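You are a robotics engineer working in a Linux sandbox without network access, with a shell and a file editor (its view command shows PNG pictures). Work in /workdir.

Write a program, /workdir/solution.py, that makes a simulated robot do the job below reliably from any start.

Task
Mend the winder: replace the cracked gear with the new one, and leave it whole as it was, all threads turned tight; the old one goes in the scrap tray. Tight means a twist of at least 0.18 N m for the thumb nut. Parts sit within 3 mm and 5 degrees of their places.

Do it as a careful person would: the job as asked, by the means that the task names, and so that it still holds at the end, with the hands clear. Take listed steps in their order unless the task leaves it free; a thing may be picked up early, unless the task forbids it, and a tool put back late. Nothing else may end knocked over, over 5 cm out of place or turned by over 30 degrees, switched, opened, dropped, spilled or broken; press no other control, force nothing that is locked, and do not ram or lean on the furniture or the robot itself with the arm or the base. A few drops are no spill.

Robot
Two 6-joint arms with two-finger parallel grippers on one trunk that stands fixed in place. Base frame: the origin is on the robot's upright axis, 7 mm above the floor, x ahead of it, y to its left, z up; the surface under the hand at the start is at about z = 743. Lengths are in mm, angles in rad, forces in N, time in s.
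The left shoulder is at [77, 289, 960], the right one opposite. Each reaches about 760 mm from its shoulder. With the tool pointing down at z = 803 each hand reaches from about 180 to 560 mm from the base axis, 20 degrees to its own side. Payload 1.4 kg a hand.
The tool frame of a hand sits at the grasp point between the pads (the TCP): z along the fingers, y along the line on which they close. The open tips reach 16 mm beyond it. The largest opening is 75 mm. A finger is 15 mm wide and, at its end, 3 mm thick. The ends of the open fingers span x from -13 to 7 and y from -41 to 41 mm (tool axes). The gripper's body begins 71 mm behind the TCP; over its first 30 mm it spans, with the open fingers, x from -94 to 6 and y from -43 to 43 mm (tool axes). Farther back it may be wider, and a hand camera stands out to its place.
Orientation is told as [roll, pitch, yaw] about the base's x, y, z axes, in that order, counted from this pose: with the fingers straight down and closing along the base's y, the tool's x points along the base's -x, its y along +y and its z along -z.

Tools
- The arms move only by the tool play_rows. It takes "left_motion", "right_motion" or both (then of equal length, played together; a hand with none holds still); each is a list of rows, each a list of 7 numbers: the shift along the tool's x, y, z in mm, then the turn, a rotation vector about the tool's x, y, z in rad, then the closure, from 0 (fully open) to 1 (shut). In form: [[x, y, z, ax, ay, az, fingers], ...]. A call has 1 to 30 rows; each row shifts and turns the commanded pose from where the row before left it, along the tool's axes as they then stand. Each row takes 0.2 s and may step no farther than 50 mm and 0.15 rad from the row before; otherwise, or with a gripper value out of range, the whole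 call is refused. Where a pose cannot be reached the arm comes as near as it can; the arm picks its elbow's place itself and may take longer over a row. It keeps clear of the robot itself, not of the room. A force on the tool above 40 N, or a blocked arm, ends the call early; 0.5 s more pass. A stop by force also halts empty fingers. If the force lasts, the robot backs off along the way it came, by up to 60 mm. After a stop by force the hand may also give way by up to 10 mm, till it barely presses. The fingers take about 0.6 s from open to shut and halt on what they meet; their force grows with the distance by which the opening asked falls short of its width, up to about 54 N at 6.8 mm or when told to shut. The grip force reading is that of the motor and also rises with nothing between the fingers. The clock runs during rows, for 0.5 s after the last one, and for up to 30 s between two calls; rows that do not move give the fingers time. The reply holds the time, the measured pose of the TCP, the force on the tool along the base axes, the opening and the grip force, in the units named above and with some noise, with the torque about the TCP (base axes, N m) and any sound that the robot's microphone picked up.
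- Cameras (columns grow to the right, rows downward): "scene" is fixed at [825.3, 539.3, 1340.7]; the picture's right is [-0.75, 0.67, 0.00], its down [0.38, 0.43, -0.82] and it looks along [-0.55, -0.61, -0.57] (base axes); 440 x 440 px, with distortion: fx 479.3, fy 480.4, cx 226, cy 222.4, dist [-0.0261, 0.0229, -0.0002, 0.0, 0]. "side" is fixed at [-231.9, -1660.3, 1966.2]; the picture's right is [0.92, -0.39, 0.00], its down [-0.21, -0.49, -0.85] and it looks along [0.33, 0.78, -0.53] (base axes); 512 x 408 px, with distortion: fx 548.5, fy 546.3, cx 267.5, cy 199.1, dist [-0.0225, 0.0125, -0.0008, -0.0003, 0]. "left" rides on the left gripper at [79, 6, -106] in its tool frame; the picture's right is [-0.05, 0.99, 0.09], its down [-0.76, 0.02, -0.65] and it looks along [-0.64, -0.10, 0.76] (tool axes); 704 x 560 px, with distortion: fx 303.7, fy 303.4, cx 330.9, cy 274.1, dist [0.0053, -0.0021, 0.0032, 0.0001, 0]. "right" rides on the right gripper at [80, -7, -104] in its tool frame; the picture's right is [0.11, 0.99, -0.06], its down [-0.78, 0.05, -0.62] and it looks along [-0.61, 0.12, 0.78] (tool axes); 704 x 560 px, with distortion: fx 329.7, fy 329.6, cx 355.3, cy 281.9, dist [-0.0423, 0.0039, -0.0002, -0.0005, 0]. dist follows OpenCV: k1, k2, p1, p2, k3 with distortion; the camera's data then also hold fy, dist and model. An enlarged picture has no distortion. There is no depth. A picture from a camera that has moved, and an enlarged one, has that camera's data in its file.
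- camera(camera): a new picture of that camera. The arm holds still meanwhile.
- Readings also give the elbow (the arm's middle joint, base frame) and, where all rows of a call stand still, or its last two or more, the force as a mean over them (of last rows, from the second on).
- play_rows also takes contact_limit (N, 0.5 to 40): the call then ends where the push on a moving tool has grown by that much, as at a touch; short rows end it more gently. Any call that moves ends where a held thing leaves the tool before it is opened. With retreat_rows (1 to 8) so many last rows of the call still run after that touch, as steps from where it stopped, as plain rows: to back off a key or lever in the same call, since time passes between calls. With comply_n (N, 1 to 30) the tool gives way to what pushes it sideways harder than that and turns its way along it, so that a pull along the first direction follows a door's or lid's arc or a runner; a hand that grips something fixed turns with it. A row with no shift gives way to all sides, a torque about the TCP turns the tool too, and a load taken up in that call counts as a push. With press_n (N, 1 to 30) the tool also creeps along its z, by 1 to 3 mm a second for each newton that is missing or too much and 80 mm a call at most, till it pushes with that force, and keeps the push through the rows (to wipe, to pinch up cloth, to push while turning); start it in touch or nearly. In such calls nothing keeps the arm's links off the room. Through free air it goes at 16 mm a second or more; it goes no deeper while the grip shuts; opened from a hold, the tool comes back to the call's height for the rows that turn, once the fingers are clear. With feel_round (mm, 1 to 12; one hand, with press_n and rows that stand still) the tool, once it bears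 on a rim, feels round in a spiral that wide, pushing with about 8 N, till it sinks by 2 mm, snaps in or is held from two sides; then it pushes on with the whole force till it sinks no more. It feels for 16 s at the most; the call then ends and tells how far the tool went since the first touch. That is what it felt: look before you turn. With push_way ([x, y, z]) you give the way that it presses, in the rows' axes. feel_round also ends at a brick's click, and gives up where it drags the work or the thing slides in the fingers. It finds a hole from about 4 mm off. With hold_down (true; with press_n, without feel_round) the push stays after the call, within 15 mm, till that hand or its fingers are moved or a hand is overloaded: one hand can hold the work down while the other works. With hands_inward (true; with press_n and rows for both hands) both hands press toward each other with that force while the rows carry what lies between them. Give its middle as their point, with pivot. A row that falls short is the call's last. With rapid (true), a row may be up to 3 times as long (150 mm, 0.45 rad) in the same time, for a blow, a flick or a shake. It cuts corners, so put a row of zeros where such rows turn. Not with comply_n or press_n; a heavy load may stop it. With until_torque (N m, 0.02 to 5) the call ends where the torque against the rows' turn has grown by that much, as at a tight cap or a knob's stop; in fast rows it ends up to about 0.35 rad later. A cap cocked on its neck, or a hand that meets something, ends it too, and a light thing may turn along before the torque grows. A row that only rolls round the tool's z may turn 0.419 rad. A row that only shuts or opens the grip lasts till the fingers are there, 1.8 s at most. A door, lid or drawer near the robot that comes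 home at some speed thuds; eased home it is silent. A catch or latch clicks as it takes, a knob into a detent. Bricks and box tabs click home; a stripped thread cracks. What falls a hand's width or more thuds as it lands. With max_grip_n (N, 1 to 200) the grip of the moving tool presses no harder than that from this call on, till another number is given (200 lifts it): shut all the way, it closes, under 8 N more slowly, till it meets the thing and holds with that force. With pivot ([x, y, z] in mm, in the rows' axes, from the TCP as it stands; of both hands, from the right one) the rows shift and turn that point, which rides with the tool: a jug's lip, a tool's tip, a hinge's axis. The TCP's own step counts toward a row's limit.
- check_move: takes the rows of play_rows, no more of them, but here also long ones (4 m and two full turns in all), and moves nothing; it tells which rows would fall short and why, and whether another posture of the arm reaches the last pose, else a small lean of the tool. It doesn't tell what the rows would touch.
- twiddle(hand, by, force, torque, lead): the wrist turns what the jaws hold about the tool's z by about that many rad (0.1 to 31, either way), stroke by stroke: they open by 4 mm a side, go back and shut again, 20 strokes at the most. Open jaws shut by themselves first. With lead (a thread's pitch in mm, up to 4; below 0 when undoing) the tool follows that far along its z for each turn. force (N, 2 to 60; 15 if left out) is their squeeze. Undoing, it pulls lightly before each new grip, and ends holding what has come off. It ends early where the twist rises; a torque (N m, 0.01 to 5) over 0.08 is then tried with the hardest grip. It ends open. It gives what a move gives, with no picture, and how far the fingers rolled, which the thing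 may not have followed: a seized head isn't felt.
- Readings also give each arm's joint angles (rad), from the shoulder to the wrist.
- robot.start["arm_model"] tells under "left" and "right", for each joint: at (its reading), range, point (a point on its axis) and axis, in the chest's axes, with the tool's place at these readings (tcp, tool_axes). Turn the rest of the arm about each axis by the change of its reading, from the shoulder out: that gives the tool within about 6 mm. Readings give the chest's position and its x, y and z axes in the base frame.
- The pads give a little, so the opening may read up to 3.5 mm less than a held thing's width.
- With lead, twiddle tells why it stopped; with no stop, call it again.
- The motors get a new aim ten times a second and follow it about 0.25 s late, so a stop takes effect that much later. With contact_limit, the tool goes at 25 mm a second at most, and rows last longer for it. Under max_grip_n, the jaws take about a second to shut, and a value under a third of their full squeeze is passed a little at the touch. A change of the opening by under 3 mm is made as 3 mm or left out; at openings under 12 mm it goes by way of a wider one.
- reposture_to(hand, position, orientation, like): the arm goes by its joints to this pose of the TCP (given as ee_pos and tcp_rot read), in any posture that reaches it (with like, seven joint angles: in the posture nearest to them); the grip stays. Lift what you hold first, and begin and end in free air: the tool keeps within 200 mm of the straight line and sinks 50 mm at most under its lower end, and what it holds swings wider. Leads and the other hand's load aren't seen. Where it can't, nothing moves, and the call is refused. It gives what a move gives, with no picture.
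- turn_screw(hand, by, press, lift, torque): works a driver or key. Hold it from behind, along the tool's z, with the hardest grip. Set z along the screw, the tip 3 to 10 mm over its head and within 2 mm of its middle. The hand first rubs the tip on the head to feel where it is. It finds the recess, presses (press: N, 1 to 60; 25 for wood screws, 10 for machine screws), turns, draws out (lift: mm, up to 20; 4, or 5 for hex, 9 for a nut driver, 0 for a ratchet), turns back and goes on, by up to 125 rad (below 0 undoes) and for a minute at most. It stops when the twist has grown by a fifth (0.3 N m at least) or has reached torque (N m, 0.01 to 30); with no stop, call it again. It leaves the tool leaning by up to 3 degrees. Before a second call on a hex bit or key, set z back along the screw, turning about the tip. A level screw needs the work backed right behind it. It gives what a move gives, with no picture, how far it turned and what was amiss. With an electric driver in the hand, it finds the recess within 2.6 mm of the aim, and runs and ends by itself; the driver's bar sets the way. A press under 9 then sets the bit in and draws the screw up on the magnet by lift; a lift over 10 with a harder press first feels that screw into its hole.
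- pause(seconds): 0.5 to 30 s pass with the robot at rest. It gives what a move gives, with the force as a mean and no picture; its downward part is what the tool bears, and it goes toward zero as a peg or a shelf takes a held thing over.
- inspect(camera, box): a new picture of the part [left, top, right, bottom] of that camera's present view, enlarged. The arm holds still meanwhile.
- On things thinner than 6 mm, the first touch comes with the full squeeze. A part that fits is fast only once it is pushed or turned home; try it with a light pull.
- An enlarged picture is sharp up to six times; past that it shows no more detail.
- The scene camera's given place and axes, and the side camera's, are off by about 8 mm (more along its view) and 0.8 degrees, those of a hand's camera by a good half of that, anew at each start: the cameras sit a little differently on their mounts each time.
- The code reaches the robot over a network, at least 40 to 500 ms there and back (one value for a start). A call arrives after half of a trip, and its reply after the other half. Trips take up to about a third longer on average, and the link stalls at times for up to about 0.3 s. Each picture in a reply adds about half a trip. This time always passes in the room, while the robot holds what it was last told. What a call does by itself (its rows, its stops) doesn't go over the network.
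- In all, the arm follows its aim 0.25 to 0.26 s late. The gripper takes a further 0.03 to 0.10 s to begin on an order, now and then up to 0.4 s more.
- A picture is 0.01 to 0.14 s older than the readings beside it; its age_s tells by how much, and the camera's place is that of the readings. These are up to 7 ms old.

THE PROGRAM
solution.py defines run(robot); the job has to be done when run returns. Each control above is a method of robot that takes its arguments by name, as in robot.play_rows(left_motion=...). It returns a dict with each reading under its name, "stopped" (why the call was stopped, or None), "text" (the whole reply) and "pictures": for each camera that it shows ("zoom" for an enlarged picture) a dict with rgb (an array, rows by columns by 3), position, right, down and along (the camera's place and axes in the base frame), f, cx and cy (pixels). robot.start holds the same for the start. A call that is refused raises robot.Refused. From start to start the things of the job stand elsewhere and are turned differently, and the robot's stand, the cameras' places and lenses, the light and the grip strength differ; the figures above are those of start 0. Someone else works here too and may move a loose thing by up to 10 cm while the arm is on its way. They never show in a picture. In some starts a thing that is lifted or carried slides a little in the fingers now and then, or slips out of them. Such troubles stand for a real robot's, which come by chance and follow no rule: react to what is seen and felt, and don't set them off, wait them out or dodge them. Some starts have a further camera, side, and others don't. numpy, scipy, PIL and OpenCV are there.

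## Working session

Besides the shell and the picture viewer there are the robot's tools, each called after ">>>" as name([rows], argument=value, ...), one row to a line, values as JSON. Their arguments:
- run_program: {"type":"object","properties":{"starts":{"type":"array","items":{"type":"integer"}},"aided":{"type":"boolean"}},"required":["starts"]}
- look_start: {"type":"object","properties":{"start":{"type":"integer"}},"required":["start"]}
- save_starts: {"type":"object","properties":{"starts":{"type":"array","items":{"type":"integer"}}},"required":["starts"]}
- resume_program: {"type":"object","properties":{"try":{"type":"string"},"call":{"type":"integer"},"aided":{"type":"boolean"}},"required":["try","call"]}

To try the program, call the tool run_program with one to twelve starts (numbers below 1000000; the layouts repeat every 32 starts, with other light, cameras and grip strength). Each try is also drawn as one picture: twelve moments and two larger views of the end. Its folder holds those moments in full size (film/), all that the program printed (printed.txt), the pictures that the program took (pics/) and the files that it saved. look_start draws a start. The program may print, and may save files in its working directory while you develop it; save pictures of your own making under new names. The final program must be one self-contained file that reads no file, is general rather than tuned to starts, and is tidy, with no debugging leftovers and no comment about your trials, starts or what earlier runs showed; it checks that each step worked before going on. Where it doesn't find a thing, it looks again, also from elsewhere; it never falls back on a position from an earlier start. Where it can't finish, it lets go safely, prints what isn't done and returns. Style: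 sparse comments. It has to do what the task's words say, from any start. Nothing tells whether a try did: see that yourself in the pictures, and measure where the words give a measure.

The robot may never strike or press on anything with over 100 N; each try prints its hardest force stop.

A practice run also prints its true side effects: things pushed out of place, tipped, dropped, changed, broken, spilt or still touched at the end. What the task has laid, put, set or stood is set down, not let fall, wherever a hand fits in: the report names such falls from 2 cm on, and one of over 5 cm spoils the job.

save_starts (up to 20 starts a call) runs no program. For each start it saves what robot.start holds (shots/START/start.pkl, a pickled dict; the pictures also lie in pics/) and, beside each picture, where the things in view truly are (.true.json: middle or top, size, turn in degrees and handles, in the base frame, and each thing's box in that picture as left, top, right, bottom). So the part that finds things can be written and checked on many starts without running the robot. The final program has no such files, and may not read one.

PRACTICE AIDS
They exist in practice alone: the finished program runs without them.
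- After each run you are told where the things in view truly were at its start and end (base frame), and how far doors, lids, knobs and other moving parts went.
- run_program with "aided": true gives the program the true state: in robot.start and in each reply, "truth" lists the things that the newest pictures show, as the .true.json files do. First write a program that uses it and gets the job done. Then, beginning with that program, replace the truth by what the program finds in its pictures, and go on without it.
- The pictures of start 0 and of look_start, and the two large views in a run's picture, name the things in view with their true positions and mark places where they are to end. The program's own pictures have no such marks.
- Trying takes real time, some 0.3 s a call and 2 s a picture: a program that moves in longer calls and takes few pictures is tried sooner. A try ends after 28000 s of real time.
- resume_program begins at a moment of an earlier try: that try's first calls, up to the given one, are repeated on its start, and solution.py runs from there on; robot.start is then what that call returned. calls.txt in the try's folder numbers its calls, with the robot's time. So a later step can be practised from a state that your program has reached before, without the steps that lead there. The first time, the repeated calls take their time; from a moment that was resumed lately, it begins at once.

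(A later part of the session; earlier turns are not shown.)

```bash
cd /workdir && cat src/search.py src/view.py
```

```text
def grid(xs, ys):
    return [at(x, y) for x in xs for y in ys]


def spun(poses, step, span=2 * np.pi):
    return [T @ at(yaw=a) for T in poses for a in np.linspace(0, span, int(np.ceil(span / step)), endpoint=False)]


def ground(view, P):
    """Log colours at these points of the camera's frame, and which of them are in sight."""
    uv = view.project(P).astype(np.float32)
    free = cv2.remap(view.free, uv[..., 0], uv[..., 1], cv2.INTER_LINEAR)
    return np.log(view.colours(uv) + 20), (free > 0.99) & (P[..., 2] > 50)


def clutter(view, eye, table):
    """Which cells of the table are in sight, and on which something seems to lie."""
    colours, seen = ground(view, apply(eye, Terrain.points(table)))
    contrast = cv2.morphologyEx(colours, cv2.MORPH_GRADIENT, np.ones((3, 3))).max(2)
    return seen, cv2.morphologyEx((seen & (contrast > 0.16)).astype(np.uint8), cv2.MORPH_CLOSE, np.ones((9, 9))) > 0


class Search(Planner):
    """Finds the winder, the free table, and things that aren't where they were."""

    def stand_over(self, hand, point, height=200, back=130, turn=0.0):
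        self.use(hand)
        x, y, _ = point - hand.chain.foot
        swing = np.arctan2(y, x)
        p = apply(at(*hand.chain.foot[:2], point[2] + height, swing), (np.clip(np.hypot(x, y) - back, 210, 500), 0, 0))
        self.travel(hand, tool(np.maximum(p, (240, -np.inf, 0)), swing + turn, 0.05))

    def lookouts(self, *points):
        for stand in ((150, 20, 0), (190, 120, 0.7), (190, 120, -0.7), (170, -50, 0)):
            for rank in range(2):
                for point in points:
                    hands = [h for h in self.hands if h.held] or self.hands
                    for hand in sorted(hands, key=lambda h: np.linalg.norm(point - h.chain.foot))[rank:rank + 1]:
                        if rank == 0 or np.linalg.norm((point - hand.chain.foot)[:2]) < 600:
                            self.stand_over(hand, point, *stand)
                            yield hand

    def spot_winder(self, hand):
        view, was = hand.picture(), self.base.pose
        view.blank(self.hiders(hand, *[t for t in self.things if t is not hand.held]))
        places = [at(z=self.table) @ T for T in grid(range(280, 660, 110), range(-390, 400, 130))]
        for T in self.scan(hand, view, winder_sketch(), spun(places, 0.14), 75, 2, keep=8):
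            self.move_winder(T)
            score, shift, *_ = self.match_winder(hand, view, self.base.middle, np.r_[[20] * 3, [0.05] * 3])
            T = hand.camera @ shift @ inv(hand.camera) @ T
            if was is None:
                T = nudge(T, np.r_[0, 0, 0, np.cross(T[:3, 2], (0, 0, 1))], apply(hand.pose, hand.chain.wrist))
            self.move_winder(at(*T[:2, 3], (T if was is None else was)[2, 3], yaw_of(T)))
            if score > GOOD - 0.1 and self.look(hand, self.base):
                return True
        self.move_winder(was)
        return False

    def square_up(self, hand, gear):
        """Of the turns that look alike at the teeth, takes the one that fits the gear's square."""
        view, eye = hand.picture(gear.middle, 36), inv(hand.camera)
        guesses = [Guess(gear.shape[2:], eye @ gear.pose @ at(yaw=k * np.pi / 7), [0.5, 0.5, 0.5, 0.005, 0.005, 0.005],
                         about=(0, 0, 28)) for k in range(-3, 4)]
        for guess in guesses:
            refine(view, [guess], eye[:3, :3], self.hiders(hand, gear), reaches=(8, 4))
        scores = [g.score for g in guesses]
        log("square", np.array(scores))
        gear.pose = gear.pose @ at(yaw=(np.argmax(scores) - 3) * np.pi / 7)

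    def recognise(self, hand, thing, place):
        view, was = hand.picture(place, thing.radius + 55), thing.pose
        view.blank(self.hiders(hand, thing))
        gear, wide = thing in (self.old, self.new), (-45, 0, 45) if thing.radius > 70 else (0,)
        starts = spun([at(*place) @ T for T in grid(wide, wide)], 0.14, np.pi / 7 if gear else thing.period or 0.1)
        score, thing.pose = self.match(hand, view, thing, starts, 35 if len(wide) > 1 else 65, 0.3)
        if score > GOOD - 0.1:
            view = hand.picture(thing.middle, thing.radius + 20)
            score, thing.pose = self.match(hand, view, thing, [thing.pose], 10, 0.0)
            middle = view.project(apply(inv(hand.camera), [[thing.middle]]))
            yellowed = view.warmth().colours(middle).mean() > 170
            log("recognise", thing.name, round(score, 2), view.warmth().colours(middle).mean(), thing.pose[:3, 3])
            if score > (GOOD + 0.17 if thing is self.tray else GOOD) and (not gear or yellowed == (thing is self.old)):
                if thing is self.new:
                    self.square_up(hand, thing)
                return True
        thing.pose = was
        return False

    def sweep(self, hand, thing, view):
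        """Takes a close look at what lies unexplained on the table, the nearest first."""
        near = (self.base if thing.pose is None else thing).middle
        view = copy(view)
        view.blank(self.hiders(hand, thing))
        spots = Terrain.points(self.table)[clutter(view, inv(hand.camera), self.table)[1] & self.top]
        spots = spots[np.linalg.norm(spots - near, axis=1) < 420]
        for _ in range(5):
            close = []
            while len(spots) and np.sum(close) < thing.radius * 2.5:
                spots = np.delete(spots, np.flatnonzero(close), 0)
                first = spots[np.argsort(np.linalg.norm(spots - near, axis=1))[:1]]
                close = np.linalg.norm(spots - first, axis=1) < min(2 * thing.radius, 130)
            if not len(spots):
                break
            if self.recognise(hand, thing, spots[close].mean(0)):
                return True
            spots = spots[~close]
        return False

    def find(self, thing):
        sides = apply(self.base.pose, [(230, 30, 0), (-230, 30, 0)])
        for hand in self.lookouts(*(sides if thing.pose is None else [np.r_[thing.middle[:2], self.table]])):
            if thing is self.base:
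                found = self.look(hand, thing) or self.spot_winder(hand)
            else:
                self.look(hand, self.base)
                found = thing.pose is not None and self.look(hand, thing) or self.sweep(hand, thing, hand.picture())
            if found:
                thing.lost = False
                return
        raise Trouble(f"the {thing.name} can't be found")

    def overview(self, hand):
        """Adds a whole picture to what is known of the table and of the leaflet that stands on it."""
        view, bench = hand.picture(), self.base.pose
        view.blank(self.hiders(hand, self.leaflet))
        self.overviews.append((view, inv(hand.camera)))
        starts = [bench @ T @ at(yaw=a) for T in grid((-100, 0, 100), (100, 180, 260)) for a in np.linspace(-0.5, 0.5, 17)]
        for T in self.scan(hand, view, self.leaflet.shape[:1], starts, 65, keep=3):
            self.sheets.append(self.match(hand, view, self.leaflet, [T], 12, 0.5))
        votes = [s + sum(t ** 3 for t, B in self.sheets if np.linalg.norm(gap(A, B)[:2]) < 20) for s, A in self.sheets]
        if max(votes, default=0) > GOOD:
            T = self.sheets[np.argmax(votes)][1]
            self.leaflet.pose = at(*T[:2, 3], self.table, yaw_of(T))
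        self.map_table()
        return view

    def table_edge(self):
        """The line nearest to the winder along which the colour steps in all overviews, as a frame."""
        y, x = np.mgrid[-60:-330:-2, -400:401:8]
        frames = [self.base.pose @ at(yaw=a) for a in np.arange(-0.6, 0.6, 0.009)]
        votes = 0
        for view, eye in self.overviews:
            lines = []
            for T in frames:
                colours, seen = ground(view, apply(eye @ T, np.dstack([x, y, 0 * x])))
                seen = seen[4:] & seen[:-4]
                steps = np.clip(colours[4:] - colours[:-4], -0.12, 0.12) * seen[..., None]
                lines.append(np.linalg.norm(steps.sum(1), axis=1) / (seen.sum(1) + 25))
            votes = votes + cv2.dilate(np.array(lines), np.ones((3, 3)))
        first = np.argmax(votes.max(0) >= 0.75 * votes.max())
        votes[:, first + 4:] = 0
        turn, row = np.unravel_index(votes.argmax(), votes.shape)
        return frames[turn] @ at(y=y[row + 2, 0])

    def map_table(self):
        cells = Terrain.points(self.table)
        self.top = apply(inv(self.table_edge()), cells)[..., 1] > 8
        bare = np.zeros_like(self.top)
        for view, eye in self.overviews:
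            seen, busy = clutter(view, eye, self.table)
            bare |= cv2.erode((seen & ~busy).astype(np.uint8), np.ones((5, 5))) > 0
        labels = cv2.connectedComponents((bare & self.top).astype(np.uint8), connectivity=4)[1]
        beside = np.all(np.abs(apply(inv(self.base.pose), cells)[..., :2]) < (150, 90), 2)
        self.bare = np.isin(labels, labels[beside & (labels > 0)])

    def survey(self):
        for hand in self.hands:
            self.check_mount(hand)
            hand.open(3)
        if not any(self.spot_winder(hand) for hand in chain(self.hands, self.first_lookouts())):
            raise Trouble("the winder can't be found")
        for hand in self.hands:
            if self.look(hand, self.base):
                self.overview(hand)
        for hand, side in zip(self.hands, (-1, 1)):
            self.stand_over(hand, apply(self.base.pose, (side * 170, 20, 0)), back=90)
            hand.feel_friction()
            self.look(hand, self.base)
            view = self.overview(hand)
            for thing in (self.tray, self.new):
                thing.lost = thing.pose is None and not self.sweep(hand, thing, view)

    def first_lookouts(self):
        for ahead, turn in ((60, 0.5), (0, -1.0), (50, 0.5)):
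            for hand in self.hands:
                self.travel(hand, nudge(hand.pose, np.array([ahead, 0, 0, 0, 0, turn])))
                yield hand


class View:
    """One picture, free of distortion. Poses given to it are in the camera's frame."""

    def __init__(self, pic):
        rgb = np.ascontiguousarray(pic["rgb"], dtype=np.uint8)
        self.f, self.c = float(pic["f"]), np.array([pic["cx"], pic["cy"]], float)
        if pic.get("dist") is not None:
            K = np.array([[self.f, 0, self.c[0]], [0, pic["fy"], self.c[1]], [0, 0, 1]])
            plain = K.copy()
            plain[1, 1] = self.f
            maps = cv2.initUndistortRectifyMap(K, np.array(pic["dist"], float), None, plain, rgb.shape[1::-1], cv2.CV_32F)
            rgb = cv2.remap(rgb, *maps, cv2.INTER_LINEAR, borderMode=cv2.BORDER_REPLICATE)
        self.rgb = rgb
        self.size = np.array(rgb.shape[1::-1])
        self.smooth = cv2.GaussianBlur(rgb.astype(np.float32), (0, 0), 0.9)
        axes = np.array([pic["right"], pic["down"], pic["along"]], float).T
        self.pose = pose(rot(rotvec(axes)), pic["position"])
        self.maps, self.free = {}, np.ones(rgb.shape[:2], np.float32)

    def warmth(self):
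        """The same view with wood bright and all that is grey or white dark, whatever the shading."""
        twin, (red, _, blue) = copy(self), np.moveaxis(self.smooth, 2, 0)
        twin.smooth, twin.maps = np.dstack([80 + 300 * (red - blue) / (red + blue + 20)] * 3), {}
        return twin

    def project(self, P):
        return self.f * P[..., :2] / np.maximum(P[..., 2:], 1.0) + self.c

    def colours(self, uv):
        uv = np.asarray(uv, np.float32)
        return cv2.remap(self.smooth, uv[..., 0], uv[..., 1], cv2.INTER_LINEAR, borderMode=cv2.BORDER_REPLICATE)

    def blank(self, items):
        """Leaves what these shapes cover out of all searches."""
        free = np.ones_like(self.free)
        for P in [apply(T, solid.edges[:, 0]) for shape, T in items for solid in shape if len(solid.faces)]:
            if P[:, 2].min() > 10:
                cv2.fillConvexPoly(free, cv2.convexHull(self.project(P).astype(np.int32)), 0)
        self.maps, self.free = {}, self.free * cv2.erode(free, np.ones((9, 9)))

    def outline(self, shape, T, others=(), count=500, border=3):
        """Points on the visible edges of a shape: place, direction, outward side and contrast's sign."""
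        eye = inv(T)[:3, 3]
        drawn = [s for s in shape if s.drawn]
        E = np.concatenate([s.edges for s in drawn])
        facing = np.einsum("ijk,ik->ij", E[:, 2:], eye - E[:, 0]) > 0
        rim = facing[:, 0] != facing[:, 1]
        tone = np.concatenate([np.full(len(s.edges), s.tone) for s in drawn]) * rim
        sharp = np.concatenate([s.sharp for s in drawn])
        ends = apply(T, E[:, :2])
        index = np.flatnonzero((rim | sharp & facing.any(1)) & (ends[..., 2].min(1) > 15))
        if not len(index):
            return np.zeros((0, 12))
        uv = self.project(ends[index])
        length = np.minimum(np.linalg.norm(uv[:, 1] - uv[:, 0], axis=1), 4000)
        total = np.cumsum(length)
        s = np.arange(1.0, total[-1], max(2.0, total[-1] / (12 * count)))
        k = np.searchsorted(total, s)
        part, k = 1 - (total[k] - s) / length[k], index[k]
        P = E[k, 0] + part[:, None] * (E[k, 1] - E[k, 0])
        rows = np.c_[P, unit(E[k, 1] - E[k, 0]), unit(E[k, 2] + E[k, 3]), tone[k], k, part]
        uv = self.project(apply(T, P))
        rows = rows[np.all((uv > border) & (uv < self.size - 1 - border), 1)]
        rows = rows[np.unique(np.linspace(0, len(rows) - 1, min(len(rows), 2 * count)).astype(int))]
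        for solids, S in [*others, (shape, T)]:
            D = inv(S) @ T
            origin, Q = apply(D, eye), apply(D, rows[:, :3])
            seen = np.ones(len(rows), bool)
            for solid in solids:
                seen[seen] = ~solid.hides(origin, Q[seen])
            rows = rows[seen]
        return rows

    def normals(self, rows, T):
        P = apply(T, rows[:, :3])
        uv = self.project(P)
        t = unit(self.project(P + 0.1 * rows[:, 3:6] @ T[:3, :3].T) - uv)
        n = np.c_[-t[:, 1], t[:, 0]]
        out = self.project(P + 0.1 * rows[:, 6:9] @ T[:3, :3].T) - uv
        return uv, n * np.where(np.sum(n * out, 1) < 0, -1, 1)[:, None]

    def crossings(self, uv, n, tone, reach):
        """The strongest picture edges along each normal: offsets in pixels and weights."""
        s = np.arange(-reach - 2, reach + 3)
        t = np.c_[n[:, 1], -n[:, 0]]
        lines = [self.colours((uv + d * t)[:, None] + s[None, :, None] * n[:, None]) for d in (-2, 0, 2)]
        line = sum(lines) / 3
        slope = (line[:, 2:] - line[:, :-2]) / 2
        g = np.linalg.norm(slope, axis=2)
        askew = np.linalg.norm(lines[2] - lines[0], axis=2)[:, 2:-2] / 4
        a, b, c = g[:, :-2], g[:, 1:-1], g[:, 2:]
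        peak = (b >= a) & (b > c) & (b > 1.8 * askew)
        offset = s[2:-2] + 0.5 * (a - c) / np.minimum(a - 2 * b + c, -1e-6) * peak
        faint = 1.5 + 0.02 * line[:, 2:-2].mean(2)
        weight = peak * b ** 2 / (b ** 2 + faint ** 2) * (b > 0.5 * faint)
        weight *= np.where(tone[:, None] * slope[:, 1:-1].sum(2) > 0, 0.2, 1)
        best = np.argsort(-weight, 1)[:, :5]
        return np.take_along_axis(offset, best, 1), np.take_along_axis(weight, best, 1)

    def edge_maps(self, scale):
        """Nearness to picture edges, for twelve directions, at a coarser scale."""
        if scale not in self.maps:
            small = cv2.resize(self.smooth, None, fx=1 / scale, fy=1 / scale, interpolation=cv2.INTER_AREA)
            gx, gy = cv2.Scharr(small, -1, 1, 0) / 32, cv2.Scharr(small, -1, 0, 1) / 32
            xx, yy, xy = (gx * gx).sum(2), (gy * gy).sum(2), (gx * gy).sum(2)
            angle, g = 0.5 * np.arctan2(2 * xy, xx - yy), np.hypot(xx - yy, 2 * xy)
            strength = g / (g + (2.5 + 0.03 * small.mean(2)) ** 2 + 0.5 * cv2.dilate(g, np.ones((3, 3))))
            strength *= cv2.resize(self.free, g.shape[::-1])
            maps = []
            for k in range(12):
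                m = cv2.GaussianBlur(1.5 * strength * np.cos(angle - k * np.pi / 12) ** 12, (0, 0), 0.8)
                maps.append((m - 0.7 * cv2.blur(m, (11, 11))).astype(np.float32))
            self.maps[scale] = np.array(maps)
        return self.maps[scale]

    def slide(self, items, reach, hiders=(), scale=3, count=120):
        """Best match of shapes shifted together by up to reach pixels: its score and the shift in space."""
        found = []
        for shape, T in items:
            rows = self.outline(shape, T, [*hiders, *[o for o in items if o[0] is not shape]], count, -reach // 2)
            found.append(np.column_stack([*self.normals(rows, T), apply(T, rows[:, :3])]))
        found = np.concatenate(found)
        if len(found) < 12:
            return 0.0, np.eye(4)
        maps = self.edge_maps(scale)
        bins = np.round(np.arctan2(found[:, 3], found[:, 2]) * 12 / np.pi).astype(int) % 12
        r = int(np.ceil(reach / scale))
        votes = np.zeros((2 * r + 1, 2 * r + 1), np.float32)
        for k, (u, v) in zip(bins, np.round((found[:, :2] + 0.5) / scale - 0.5).astype(int) - r):
            patch = maps[k, max(v, 0):max(v + 2 * r + 1, 0), max(u, 0):max(u + 2 * r + 1, 0)]
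            votes[max(-v, 0):, max(-u, 0):][:patch.shape[0], :patch.shape[1]] += patch
        votes *= 1 - 0.15 * np.add.outer(*[np.linspace(-1, 1, 2 * r + 1) ** 2] * 2)
        v, u = np.unravel_index(votes.argmax(), votes.shape)
        a = found[:, 4:].mean(0)
        b = np.r_[(self.project(a) + scale * np.array([u - r, v - r]) - self.c) / self.f, 1]
        return float(votes.max() / (len(found) + 20)), pose(p=b * a[2] - a)


class Guess:
    """A shape's pose in the camera's frame, to be refined. Slack is its spread about the prior."""

    def __init__(self, shape, T, slack, prior=None, about=(0, 0, 0)):
        self.shape, self.pose, self.slack = shape, T, np.array(slack, float)
        self.prior = T if prior is None else prior
        self.about = pose(p=about)
        self.score, self.count, self.sides = 0.0, 0, np.zeros((2, 8))

    def rate(self, hits, uv, normal):
        outward = normal * np.sign(np.sum(normal * (uv - uv.mean(0)), 1, keepdims=True))
        facing = np.maximum(outward @ circle(1, n=8).T, 0) ** 2
        self.score, self.sides = float(hits.mean()), np.array([hits @ facing, facing.sum(0)])

    def weakest(self, unseen):
        """The score of the side that fits worst; a side out of sight counts as given."""
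        return float(np.min((self.sides[0] + 3 * unseen * self.score) / (self.sides[1] + 3)))

    def offset(self):
        return gap(self.pose @ self.about, self.prior @ self.about)


def refine(view, guesses, axes, hiders=(), sway=(1e-5,) * 6, pivot=np.zeros(3), reaches=(12, 6, 3), count=200):
    """Fits the guesses to the picture's edges. Slacks count along the given axes; sway is the slack of
    them all together, about the pivot. Returns how they moved together, and how surely."""
    n = 6 * len(guesses)
    turn = np.kron(np.eye(2), axes)
    stiff = block_diag(*[turn @ np.diag(1 / np.square(s)) @ turn.T for s in [*[g.slack for g in guesses], sway]])
    scene = np.eye(4)
    for reach in reaches:
        found = []
        for i, g in enumerate(guesses):
            rows = view.outline(g.shape, g.pose, [*hiders, *[(o.shape, o.pose) for o in guesses if o is not g]], count)
            g.score, g.count, g.sides = 0.0, len(rows), np.zeros((2, 8))
            if len(rows) > 3:
                uv, normal = view.normals(rows, g.pose)
                found.append((i, g, rows, uv, normal, *view.crossings(uv, normal, rows[:, 9], reach)))
        for width in np.geomspace(reach / 2, reach / 4, 5):
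            H = stiff.copy()
            b = -stiff @ np.concatenate([g.offset() for g in guesses] + [gap(scene @ pose(p=pivot), pose(p=pivot))])
            for i, g, rows, uv, normal, offset, weight in found:
                Q = apply(g.pose, rows[:, :3])
                r = offset - np.sum((view.project(Q) - uv) * normal, 1)[:, None]
                w = weight ** 2 * np.exp(-0.5 * (r / width) ** 2)
                w /= (w.sum(1, keepdims=True) + 0.2) * (3 * width) ** 2
                d = view.f / Q[:, 2:] * np.c_[normal, -np.sum(normal * Q[:, :2], 1) / Q[:, 2]]
                J = np.c_[d, np.cross(Q - (g.pose @ g.about)[:3, 3], d), d, np.cross(Q - pivot, d)]
                k = np.r_[6 * i:6 * i + 6, n:n + 6]
                H[np.ix_(k, k)] += J.T @ (J * w.sum(1)[:, None])
                b[k] += J.T @ (w * r).sum(1)
                g.rate((weight * np.exp(-0.5 * (r / 1.3) ** 2)).max(1), uv, normal)
            step = np.linalg.solve(H, b)
            shift = nudge(np.eye(4), step[n:], pivot)
            scene = shift @ scene
            for g, own in zip(guesses, step[:n].reshape(-1, 6)):
                g.pose, g.prior = shift @ nudge(g.pose, own, (g.pose @ g.about)[:3, 3]), shift @ g.prior
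    return scene, np.sqrt(np.diag(turn.T @ np.linalg.inv(H)[n:, n:] @ turn))
```

```bash
cd /workdir && cat src/dev.py exp/e12.py lib.py ck.py build.sh show.py sub.py src/geo.py src/kin.py src/mesh.py
```

```text
import pickle, time, os
np.set_printoptions(precision=2, suppress=True, linewidth=200)
DEG = np.array([1, 1, 1, 57.3, 57.3, 57.3])
LOG = open('log.txt', 'w')
ST = dict(call=0, truth={}, t0=time.time())
def log(*a): print(' '.join(' '.join(map(str, (f"[{ST['call']}]", *a))).split()).replace('[ ', '['), file=LOG, flush=True)
def d6(D): return np.r_[D[:3, 3], np.degrees(rotvec(D))]
NAMES = {'winder': 'wool winder base', 'bridge': 'gear bridge', 'cone': 'winding cone'}
class Spy:
    def __init__(s, r):
        s.r = r; s.start = r.start; s.Refused = r.Refused; s.note(r.start)
    def note(s, rep):
        for t in rep.get('truth') or []:
            if 'centre' in t: ST['truth'][t['name']] = dict(t, call=ST['call'])
    def __getattr__(s, name):
        def f(**k):
            ST['call'] += 1
            rep = getattr(s.r, name)(**k); s.note(rep); ST['t'] = rep.get('t', ST.get('t'))
            for p in (rep.get('pictures') or {}).values(): ST['pic'] = p
            extra = [l for l in rep['text'].split('\n') if l and not l.startswith(('t:', 'left_', 'right_', 'chest', 'left joints allow', 'right joints allow'))]
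            if extra and name not in ('inspect', 'camera'): log('   TEXT', name, extra)
            return rep
        return f
def true_pose(name):
    t = ST['truth'][NAMES.get(name, name)]
    return at(*t['centre'][:2], t['foot_top_z'][0], np.radians(t['yaw']))
def rel_str(job, thing, old=False):
    P = inv(job.base.pose) @ thing.pose
    s = f"{P[:3, 3].round(1)} y{np.degrees(yaw_of(P)):.1f} t{np.degrees(tilt_of(P)):.1f}"
    t = ST['truth'].get(NAMES.get(thing.name, thing.name))
    if t and (old or t['call'] == ST['call']) and 'wool winder base' in ST['truth']:
        Q = inv(true_pose('winder')) @ true_pose(thing.name) @ at(y=-97 * (thing.name == 'leaflet')) if thing is not job.base else true_pose('winder')
        s += f" TRUE {Q[:3, 3].round().astype(int)} y{np.degrees(yaw_of(Q)):.0f} t{t['tilt']}"
    return s
def pstr(T): return f"{T[:3, 3].round(1)} yaw {np.degrees(yaw_of(T)):.1f} tilt {np.degrees(tilt_of(T)):.1f}"
def snap(job, hand, tag=''):
    with open('snaps.pkl', 'ab') as f:
        pickle.dump(dict(call=ST['call'], tag=tag, side=hand.side, camera=hand.camera, mount=hand.mount, width=float(hand.reading('width')),
                         q=hand.q, errors=hand.errors, cov=hand.cov, held=hand.held and hand.held.name, grip=hand.grip,
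                         poses={t.name: t.pose for t in job.known()}, seated=[t.name for t in job.known() if t.seated],
                         truth={k: v for k, v in ST['truth'].items()}), f)
def wrap_method(cls, name, after):
    old = getattr(cls, name)
    def f(self, *a, **k):
        r = old(self, *a, **k); after(self, r, *a, **k); return r
    setattr(cls, name, f)
def _look(self, r, hand, thing, *a, **k):
    snap(self, hand, thing.name)
    log('LOOK', hand.side, thing.name, r, ST.pop('w', ''), ST.pop('m', ''), rel_str(self, thing))
wrap_method(Sight, 'look', _look)
def _mw(self, r, hand, view, point, doubt):
    c = hand.camera
    ST['w'] = f"W {r[0]:.2f} {(gap(c @ inv(r[1]) @ inv(c) @ pose(p=point), pose(p=point)) * DEG).round(1)}"
wrap_method(Sight, 'match_winder', _mw)
def _m(self, r, hand, view, thing, starts, *a, **k): ST['m'] = f"M {r[0]:.2f} {(gap(r[1], starts[0]) * DEG).round(1)}"
wrap_method(Sight, 'match', _m)
def checkpoint(job, tag):
    st = dict(call=ST['call'], truth=ST['truth'], extra={k: v for k, v in job.__dict__.items() if isinstance(v, (np.ndarray, float, int))},
              hands=[{k: (v.name if k == 'held' and v else v) for k, v in h.__dict__.items() if k not in ('robot', 'reply', 'chain', 'lens')} for h in job.hands],
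              chains=[h.chain.__dict__ for h in job.hands], lens=[{k: v for k, v in h.lens.items() if k != 'rgb'} for h in job.hands],
              things={t.name: (t.pose, t.seated, t.lost) for t in job.things})
    pickle.dump(st, open(f"ck_{ST['call']}.pkl", 'wb')); log('CHECKPOINT', tag, round(time.time() - ST['t0']), ST.get('t'))
def resume(robot):
    import base64, zlib
    st = pickle.loads(zlib.decompress(base64.b64decode(STATE))); ST['call'], ST['truth'] = st['call'], st['truth']
    def init(self, robot, side):
        i = side == 'right'; self.__dict__.update(st['hands'][i]); self.robot, self.reply = robot, robot.start
        self.chain = Chain.__new__(Chain); self.chain.__dict__.update(st['chains'][i]); self.lens = dict(st['lens'][i], rgb=np.zeros((560, 704, 3)))
    Hand.__init__ = init
    job = Job(Spy(robot)); job.__dict__.update(st['extra'])
    rep = job.robot.pause(seconds=0.5)
    for t in job.things:
        t.pose, t.seated, t.lost = st['things'][t.name]
        for h in job.hands:
            h.reply = rep
            if h.held == t.name: h.held = t
    return job
def run(robot):
    job = Job(Spy(robot)); job.survey()
    for t in (job.tray, job.new):
        if t.lost: job.find(t)
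    for t in (job.tray, job.new, job.leaflet): log('SURVEY', t.name, rel_str(job, t, True))
    checkpoint(job, 'survey')
    job.park(job.cone); job.park(job.crank); checkpoint(job, 'crank off')
    job.unscrew(); checkpoint(job, 'nut off'); job.park(job.nut); checkpoint(job, 'nut parked')
    job.park(job.bridge); job.scrap_old(); checkpoint(job, 'scrapped')
    job.refit(job.new); checkpoint(job, 'gear in')
    job.refit(job.bridge); checkpoint(job, 'bridge in')
    job.screw_on(); checkpoint(job, 'nut started')
import pickle,glob,time,sys,os
for _f in ['geo','kin','mesh','view','shapes','hand','things','sight','plan','search','job']:
    if os.path.exists(f'/workdir/src/{_f}.py'): exec(compile(open(f'/workdir/src/{_f}.py').read(),f'/workdir/src/{_f}.py','exec'))
from mont import mont
log=lambda *a:None
DEG=np.array([1,1,1,57.3,57.3,57.3])
from truth import truth
np.set_printoptions(precision=2, suppress=True, linewidth=200)
def wframe(T):
    b=T['wool winder base']; return at(*b['centre'][:2],b['foot_top_z'][0],np.radians(b['yaw']))
def draw(v,items,others=(),k=1,count=1000):
    im=cv2.resize(v.rgb[...,::-1],None,fx=k,fy=k,interpolation=cv2.INTER_CUBIC).copy()
    cols=[(0,255,0),(255,255,0),(255,0,255),(0,255,255),(255,128,0),(0,128,255)]
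    for i,(sh,T) in enumerate(items):
        rows=v.outline(sh,T,[*others,*[o for j,o in enumerate(items) if j!=i]],count)
        for u in (v.project(apply(T,rows[:,:3]))+0.5)*k-0.5:
            cv2.circle(im,(int(round(u[0])),int(round(u[1]))),0 if k<2 else 1,cols[i%6],-1)
    return im
def d6(D): return np.r_[D[:3,3],np.degrees(rotvec(D))]
import json
from PIL import Image
def rundir(n,st=None):
    return sorted(glob.glob(f'/workdir/runs/{int(n):03d}_*' if st is None else f'/workdir/runs/{int(n):03d}_start{st}'))[0]
def snaps(d):
    out=[]
    with open(d+'/snaps.pkl','rb') as f:
        while True:
            try: out.append(pickle.load(f))
            except EOFError: return out
def loadpic(d,call):
    C=[int(l.split()[0]) for l in open(d+'/calls.txt') if l.split()[-1] in('inspect','camera')]
    F=sorted([f for f in glob.glob(d+'/pics/*.png') if not os.path.basename(f).startswith('000')],key=lambda f:int(os.path.basename(f).split('_')[0]))
    f=F[C.index(call)-len(C)];p=json.load(open(f[:-3]+'json'));p['rgb']=np.array(Image.open(f).convert('RGB'));return p
class _R: pass
def bench(st=0,cls=None):
    r=_R();r.start=pickle.load(open(f'/workdir/shots/{st}/start.pkl','rb'));return (cls or Job)(r)
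def restore(B,s):
    h=B.hands[s['side']=='right']
    for o in B.hands: o.held=None
    h.mount,h.q,h.errors,h.cov,h.grip=s['mount'],s['q'],s['errors'].copy(),s['cov'].copy(),s['grip'];h.reply={h.side+'_width':s['width']}
    for t in B.things:
        t.pose=s['poses'].get(t.name);t.seated=t.name in s['seated']
        if t.name==s['held']: h.held=t
    return h
def overlay(d,s,B,k=1):
    v=View(loadpic(d,s['call']));eye=inv(s['camera'])
    items=[(t.shape,eye@s['poses'][t.name]) for t in B.things if t.name in s['poses'] and any(x.drawn for x in t.shape)]+[(finger_shape(s['width']),inv(s['mount']))]
    im=draw(v,items,k=k,count=250);cv2.putText(im,f"{s['call']} {s['tag']}",(5,20),0,.7,(0,255,255),2);return im
# ck.py run[:start] call -> /tmp/state.py
from lib import *
import base64,zlib
open('/tmp/state.py','w').write('STATE=%r\n'%base64.b64encode(zlib.compress(open(rundir(*sys.argv[1].split(':'))+f'/ck_{sys.argv[2]}.pkl','rb').read())))
#!/bin/bash
# build.sh            -> final program;  build.sh exp/x.py -> dev build with that run()
cd /workdir/src
cat geo.py kin.py mesh.py view.py shapes.py hand.py things.py sight.py plan.py search.py job.py > ../solution.py
cd ..
if [ -n "$1" ]; then cat src/dev.py "$@" >> solution.py; fi
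python3 -m py_compile solution.py && wc -l solution.py
# show.py run[:start] cols width [raw] calls...  -> /tmp/m.png
from lib import *
a=sys.argv[1:];d=rundir(*a[0].split(':'));raw='raw' in a;calls=[int(x) for x in a[3:] if x!='raw'];B=bench()
S={s['call']:s for s in snaps(d)} if not raw or not calls else {}
def plain(c):
    im=loadpic(d,c)['rgb'][...,::-1].copy();cv2.putText(im,str(c),(5,20),0,.7,(0,255,255),2);return im
mont([plain(c) if raw or c not in S else overlay(d,S[c],B) for c in calls or S],'/tmp/m.png',int(a[1]),int(a[2]))
def sub(f,a,b):
    f='/workdir/'+f;s=open(f).read();assert s.count(a)==1,(f,a,s.count(a));open(f,'w').write(s.replace(a,b))
def between(f,a,z,b):
    "replace from a up to (not including) z; z=None: to the end"
    f='/workdir/'+f;s=open(f).read();assert s.count(a)==1,(f,a,s.count(a));i=s.index(a);j=len(s) if z is None else s.index(z,i+len(a));open(f,'w').write(s[:i]+b+s[j:])
from collections import namedtuple
from copy import copy
from functools import lru_cache
from itertools import accumulate, chain, islice

import numpy as np
import cv2
from scipy.linalg import block_diag
from scipy.ndimage import maximum_filter1d
from scipy.spatial.transform import Rotation

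DOWN = np.diag([-1.0, 1.0, -1.0])


def rot(v):
    return cv2.Rodrigues(np.asarray(v, float))[0]


def rotvec(R):
    return Rotation.from_matrix(R[:3, :3]).as_rotvec()


def pose(R=None, p=(0, 0, 0)):
    T = np.eye(4)
    if R is not None:
        T[:3, :3] = R
    T[:3, 3] = p
    return T


def at(x=0.0, y=0.0, z=0.0, yaw=0.0):
    return pose(rot([0, 0, yaw]), (x, y, z))


def inv(T):
    return pose(T[:3, :3].T, -T[:3, :3].T @ T[:3, 3])


def apply(T, P):
    return np.asarray(P, float) @ T[:3, :3].T + T[:3, 3]


def yaw_of(T):
    return np.arctan2(T[1, 0] - T[0, 1], T[0, 0] + T[1, 1])


def tilt_of(T):
    return np.arccos(np.clip(T[2, 2], -1, 1))


def wrap(angle, period=2 * np.pi):
    return (angle + period / 2) % period - period / 2


def gap(A, B):
    """Shift and turn, in the outer axes, that take B to A."""
    return np.r_[A[:3, 3] - B[:3, 3], rotvec(A[:3, :3] @ B[:3, :3].T)]


def nudge(T, step, about=None):
    about = T[:3, 3] if about is None else about
    R = rot(step[3:])
    return pose(R, about - R @ about + step[:3]) @ T


def line(A, B, pace, turn=0.05):
    step = gap(B, A)
    n = int(max(np.linalg.norm(step[:3]) / pace, np.linalg.norm(step[3:]) / turn)) + 1
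    return [nudge(A, step * k / n) for k in range(1, n + 1)]


def read_pose(reply, side):
    R = Rotation.from_euler("xyz", reply[side + "_tcp_rot"]).as_matrix() @ DOWN
    return pose(R, reply[side + "_ee_pos"])


def tool(p, yaw=0.0, lean=0.0, roll=0.0):
    """Tool pose at p; a positive lean points the fingers forward, away from the camera's side."""
    return pose(rot([0, 0, yaw]) @ rot([roll, 0, 0]) @ rot([0, -lean, 0]) @ DOWN, p)


class Chain:
    """One arm: swing, three bends in an upright plane, wrist roll and spin."""

    def __init__(self, start, side):
        m = start["arm_model"][side]
        used = [i for i, a in enumerate(m["axis"]) if np.any(a)]
        chest = pose(np.array(start["chest axes"]).T, start["chest position"])
        points = apply(chest, np.array(m["point"])[used])
        axes = unit(np.array(m["axis"])[used] @ chest[:3, :3].T)
        self.foot = np.r_[points[0, :2], points[1, 2]]
        swing = np.arctan2(-axes[1, 0], axes[1, 1])
        plane = inv(at(*self.foot, swing))
        points, axes = apply(plane, points), axes @ plane[:3, :3].T
        tcp = plane @ chest @ pose(rot(rotvec(np.array(m["tool_axes"]).T)), m["tcp"])
        along = np.linalg.lstsq(np.c_[axes[4], -axes[5]], points[5] - points[4], rcond=None)[0]
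        wrist = points[4] + along[0] * axes[4]
        pitch, roll, spin = self.wrist_angles(tcp[:3, :3])
        self.shoulder = points[1, 0]
        self.upper, self.fore = np.linalg.norm(np.diff(points[1:4], axis=0), axis=1)
        self.drop = rot([0, -pitch, 0]) @ (wrist - points[3]) * [1, 0, 1]
        self.wrist = apply(inv(tcp), wrist)
        self.tip = pose(DOWN) @ pose(p=-self.wrist)
        signs = np.sign([axes[0, 2], *axes[1:4, 1], axes[4] @ rot([0, pitch, 0])[:, 0], -axes[5] @ tcp[:3, 2]])
        spans = np.array(m["range"])[used] - np.array(m["at"])[used, None]
        self.low, self.high = np.sort(self.solve(inv(plane) @ tcp)[:, None] + signs[:, None] * spans).T
        self.low[2] = max(self.low[2], 0.2)

    @staticmethod
    def wrist_angles(R):
        R = R @ DOWN
        return np.arctan2(R[0, 2], R[2, 2]), np.arcsin(np.clip(-R[1, 2], -1, 1)), np.arctan2(R[1, 0], R[1, 1])

    def frames(self, q):
        links = [at(*self.foot, q[0]), pose(rot([0, q[1], 0]), (self.shoulder, 0, 0)),
                 pose(rot([0, q[2], 0]), (self.upper, 0, 0)), pose(rot([0, q[3], 0]), (self.fore, 0, 0)),
                 pose(rot([q[4], 0, 0]), self.drop), at(yaw=q[5]), self.tip]
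        return list(accumulate(links, np.matmul))

    def forward(self, q):
        return self.frames(q)[-1]

    def jacobian(self, q):
        *joints, tip = self.frames(q)
        axes = np.array([T[:3, k] for T, k in zip(joints, (2, 1, 1, 1, 0, 2))])
        return np.c_[np.cross(axes, [tip[:3, 3] - T[:3, 3] for T in joints]), axes].T

    def solve(self, goal):
        """Joint angles for a tool pose; out of reach, the elbow comes out straight."""
        w = apply(goal, self.wrist) - self.foot
        swing = np.arctan2(w[1], w[0])
        pitch, roll, spin = self.wrist_angles(rot([0, 0, -swing]) @ goal[:3, :3])
        x, _, z = np.array([np.hypot(w[0], w[1]) - self.shoulder, 0, w[2]]) - rot([0, pitch, 0]) @ self.drop
        bend = np.arccos(np.clip((x * x + z * z - self.upper ** 2 - self.fore ** 2) / (2 * self.upper * self.fore), -1, 1))
        lift = np.arctan2(-z, x) - np.arctan2(self.fore * np.sin(bend), self.upper + self.fore * np.cos(bend))
        return np.array([swing, lift, bend, pitch - lift - bend, roll, spin])

    def room(self, q):
        return min((q - self.low).min(), (self.high - q).min())


def unit(v):
    return v / np.maximum(np.linalg.norm(v, axis=-1, keepdims=True), 1e-9)


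class Solid:
    """A stack of level outlines, kept as edges (ends and both face normals) and triangles."""

    def __init__(self, *levels, tone=0, drawn=True, creased=True):
        R = np.array([np.c_[o, np.full(len(o), float(z))] for o, z in levels])
        nxt = np.roll(R, -1, 1)
        up = np.tile([0.0, 0, 1], (1, R.shape[1], 1))
        side = unit(np.cross(nxt[1:] - R[:-1], R[1:] - nxt[:-1]))
        N = np.concatenate([-up if len(R) > 1 else up, side, up])
        level = np.stack([R, nxt, N[:-1], N[1:]], 2)
        rising = np.stack([R[:-1], R[1:], np.roll(side, 1, 1), side], 2)
        self.edges = np.concatenate([level, rising]).reshape(-1, 4, 3)
        self.sharp = (np.sum(self.edges[:, 2] * self.edges[:, 3], 1) < 0.8) & creased | (len(R) == 1)
        mid = np.broadcast_to(R.mean(1, keepdims=True), R.shape)
        faces = [(R[:-1], nxt[:-1], nxt[1:]), (R[:-1], nxt[1:], R[1:])]
        if len(R) > 1:
            faces += [(mid[:1], nxt[:1], R[:1]), (mid[-1:], R[-1:], nxt[-1:])]
        self.faces = np.concatenate([np.stack(f, 2) for f in faces]).reshape(-1, 3, 3)
        self.low, self.high = R.min((0, 1)), R.max((0, 1))
        self.tone, self.drawn = tone, drawn

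    def hides(self, eye, P):
        rays = P - eye
        with np.errstate(divide="ignore", invalid="ignore"):
            t0, t1 = (self.low - eye) / rays, (self.high - eye) / rays
        near = np.minimum(t0, t1).max(1) < np.minimum(np.maximum(t0, t1).min(1), 1)
        if not near.any() or not len(self.faces):
            return np.zeros(len(P), bool)
        F = self.faces - eye
        normals = np.cross(F, np.roll(F, -1, 1))
        volume = np.sum(normals[:, 0] * F[:, 2], 1)
        front = volume < -1e-6
        k = (normals[front] / volume[front, None, None]) @ rays[near].T
        near[near] = ((k.min(1) >= 0) & (k.sum(1) > 1.001)).any(0)
        return near


def circle(r, x=0.0, y=0.0, n=40):
    a = np.arange(n) * 2 * np.pi / n
    return np.c_[x + r * np.cos(a), y + r * np.sin(a)]


def rect(x0, x1, y0, y1):
    return np.array([[x0, y0], [x1, y0], [x1, y1], [x0, y1]], float)


def square(h):
    return rect(-h, h, -h, h)


def rounded(hx, hy, r, n=5):
    a = np.linspace(0, np.pi / 2, n)
    corners = [(1, 1), (-1, 1), (-1, -1), (1, -1)]
    return np.concatenate([np.c_[sx * (hx - r) + r * np.cos(a + k * np.pi / 2),
                                 sy * (hy - r) + r * np.sin(a + k * np.pi / 2)]
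                           for k, (sx, sy) in enumerate(corners)])


def toothed(count, flank, phase=0.0):
    """Gear outline from one flank, given as (radius, half width) from root to tip."""
    r, half = np.array(flank, float).T
    a = (np.r_[-half / r, (half / r)[::-1]] + (np.arange(count)[:, None] + phase) * 2 * np.pi / count).ravel()
    return np.tile(np.r_[r, r[::-1]], count)[:, None] * np.c_[np.cos(a), np.sin(a)]


def lathe(*profile, x=0.0, y=0.0, **kind):
    return Solid(*[(circle(r, x, y), z) for r, z in profile], **kind)


def prism(outline, z0, z1, **kind):
    return Solid((outline, z0), (outline, z1), **kind)
```

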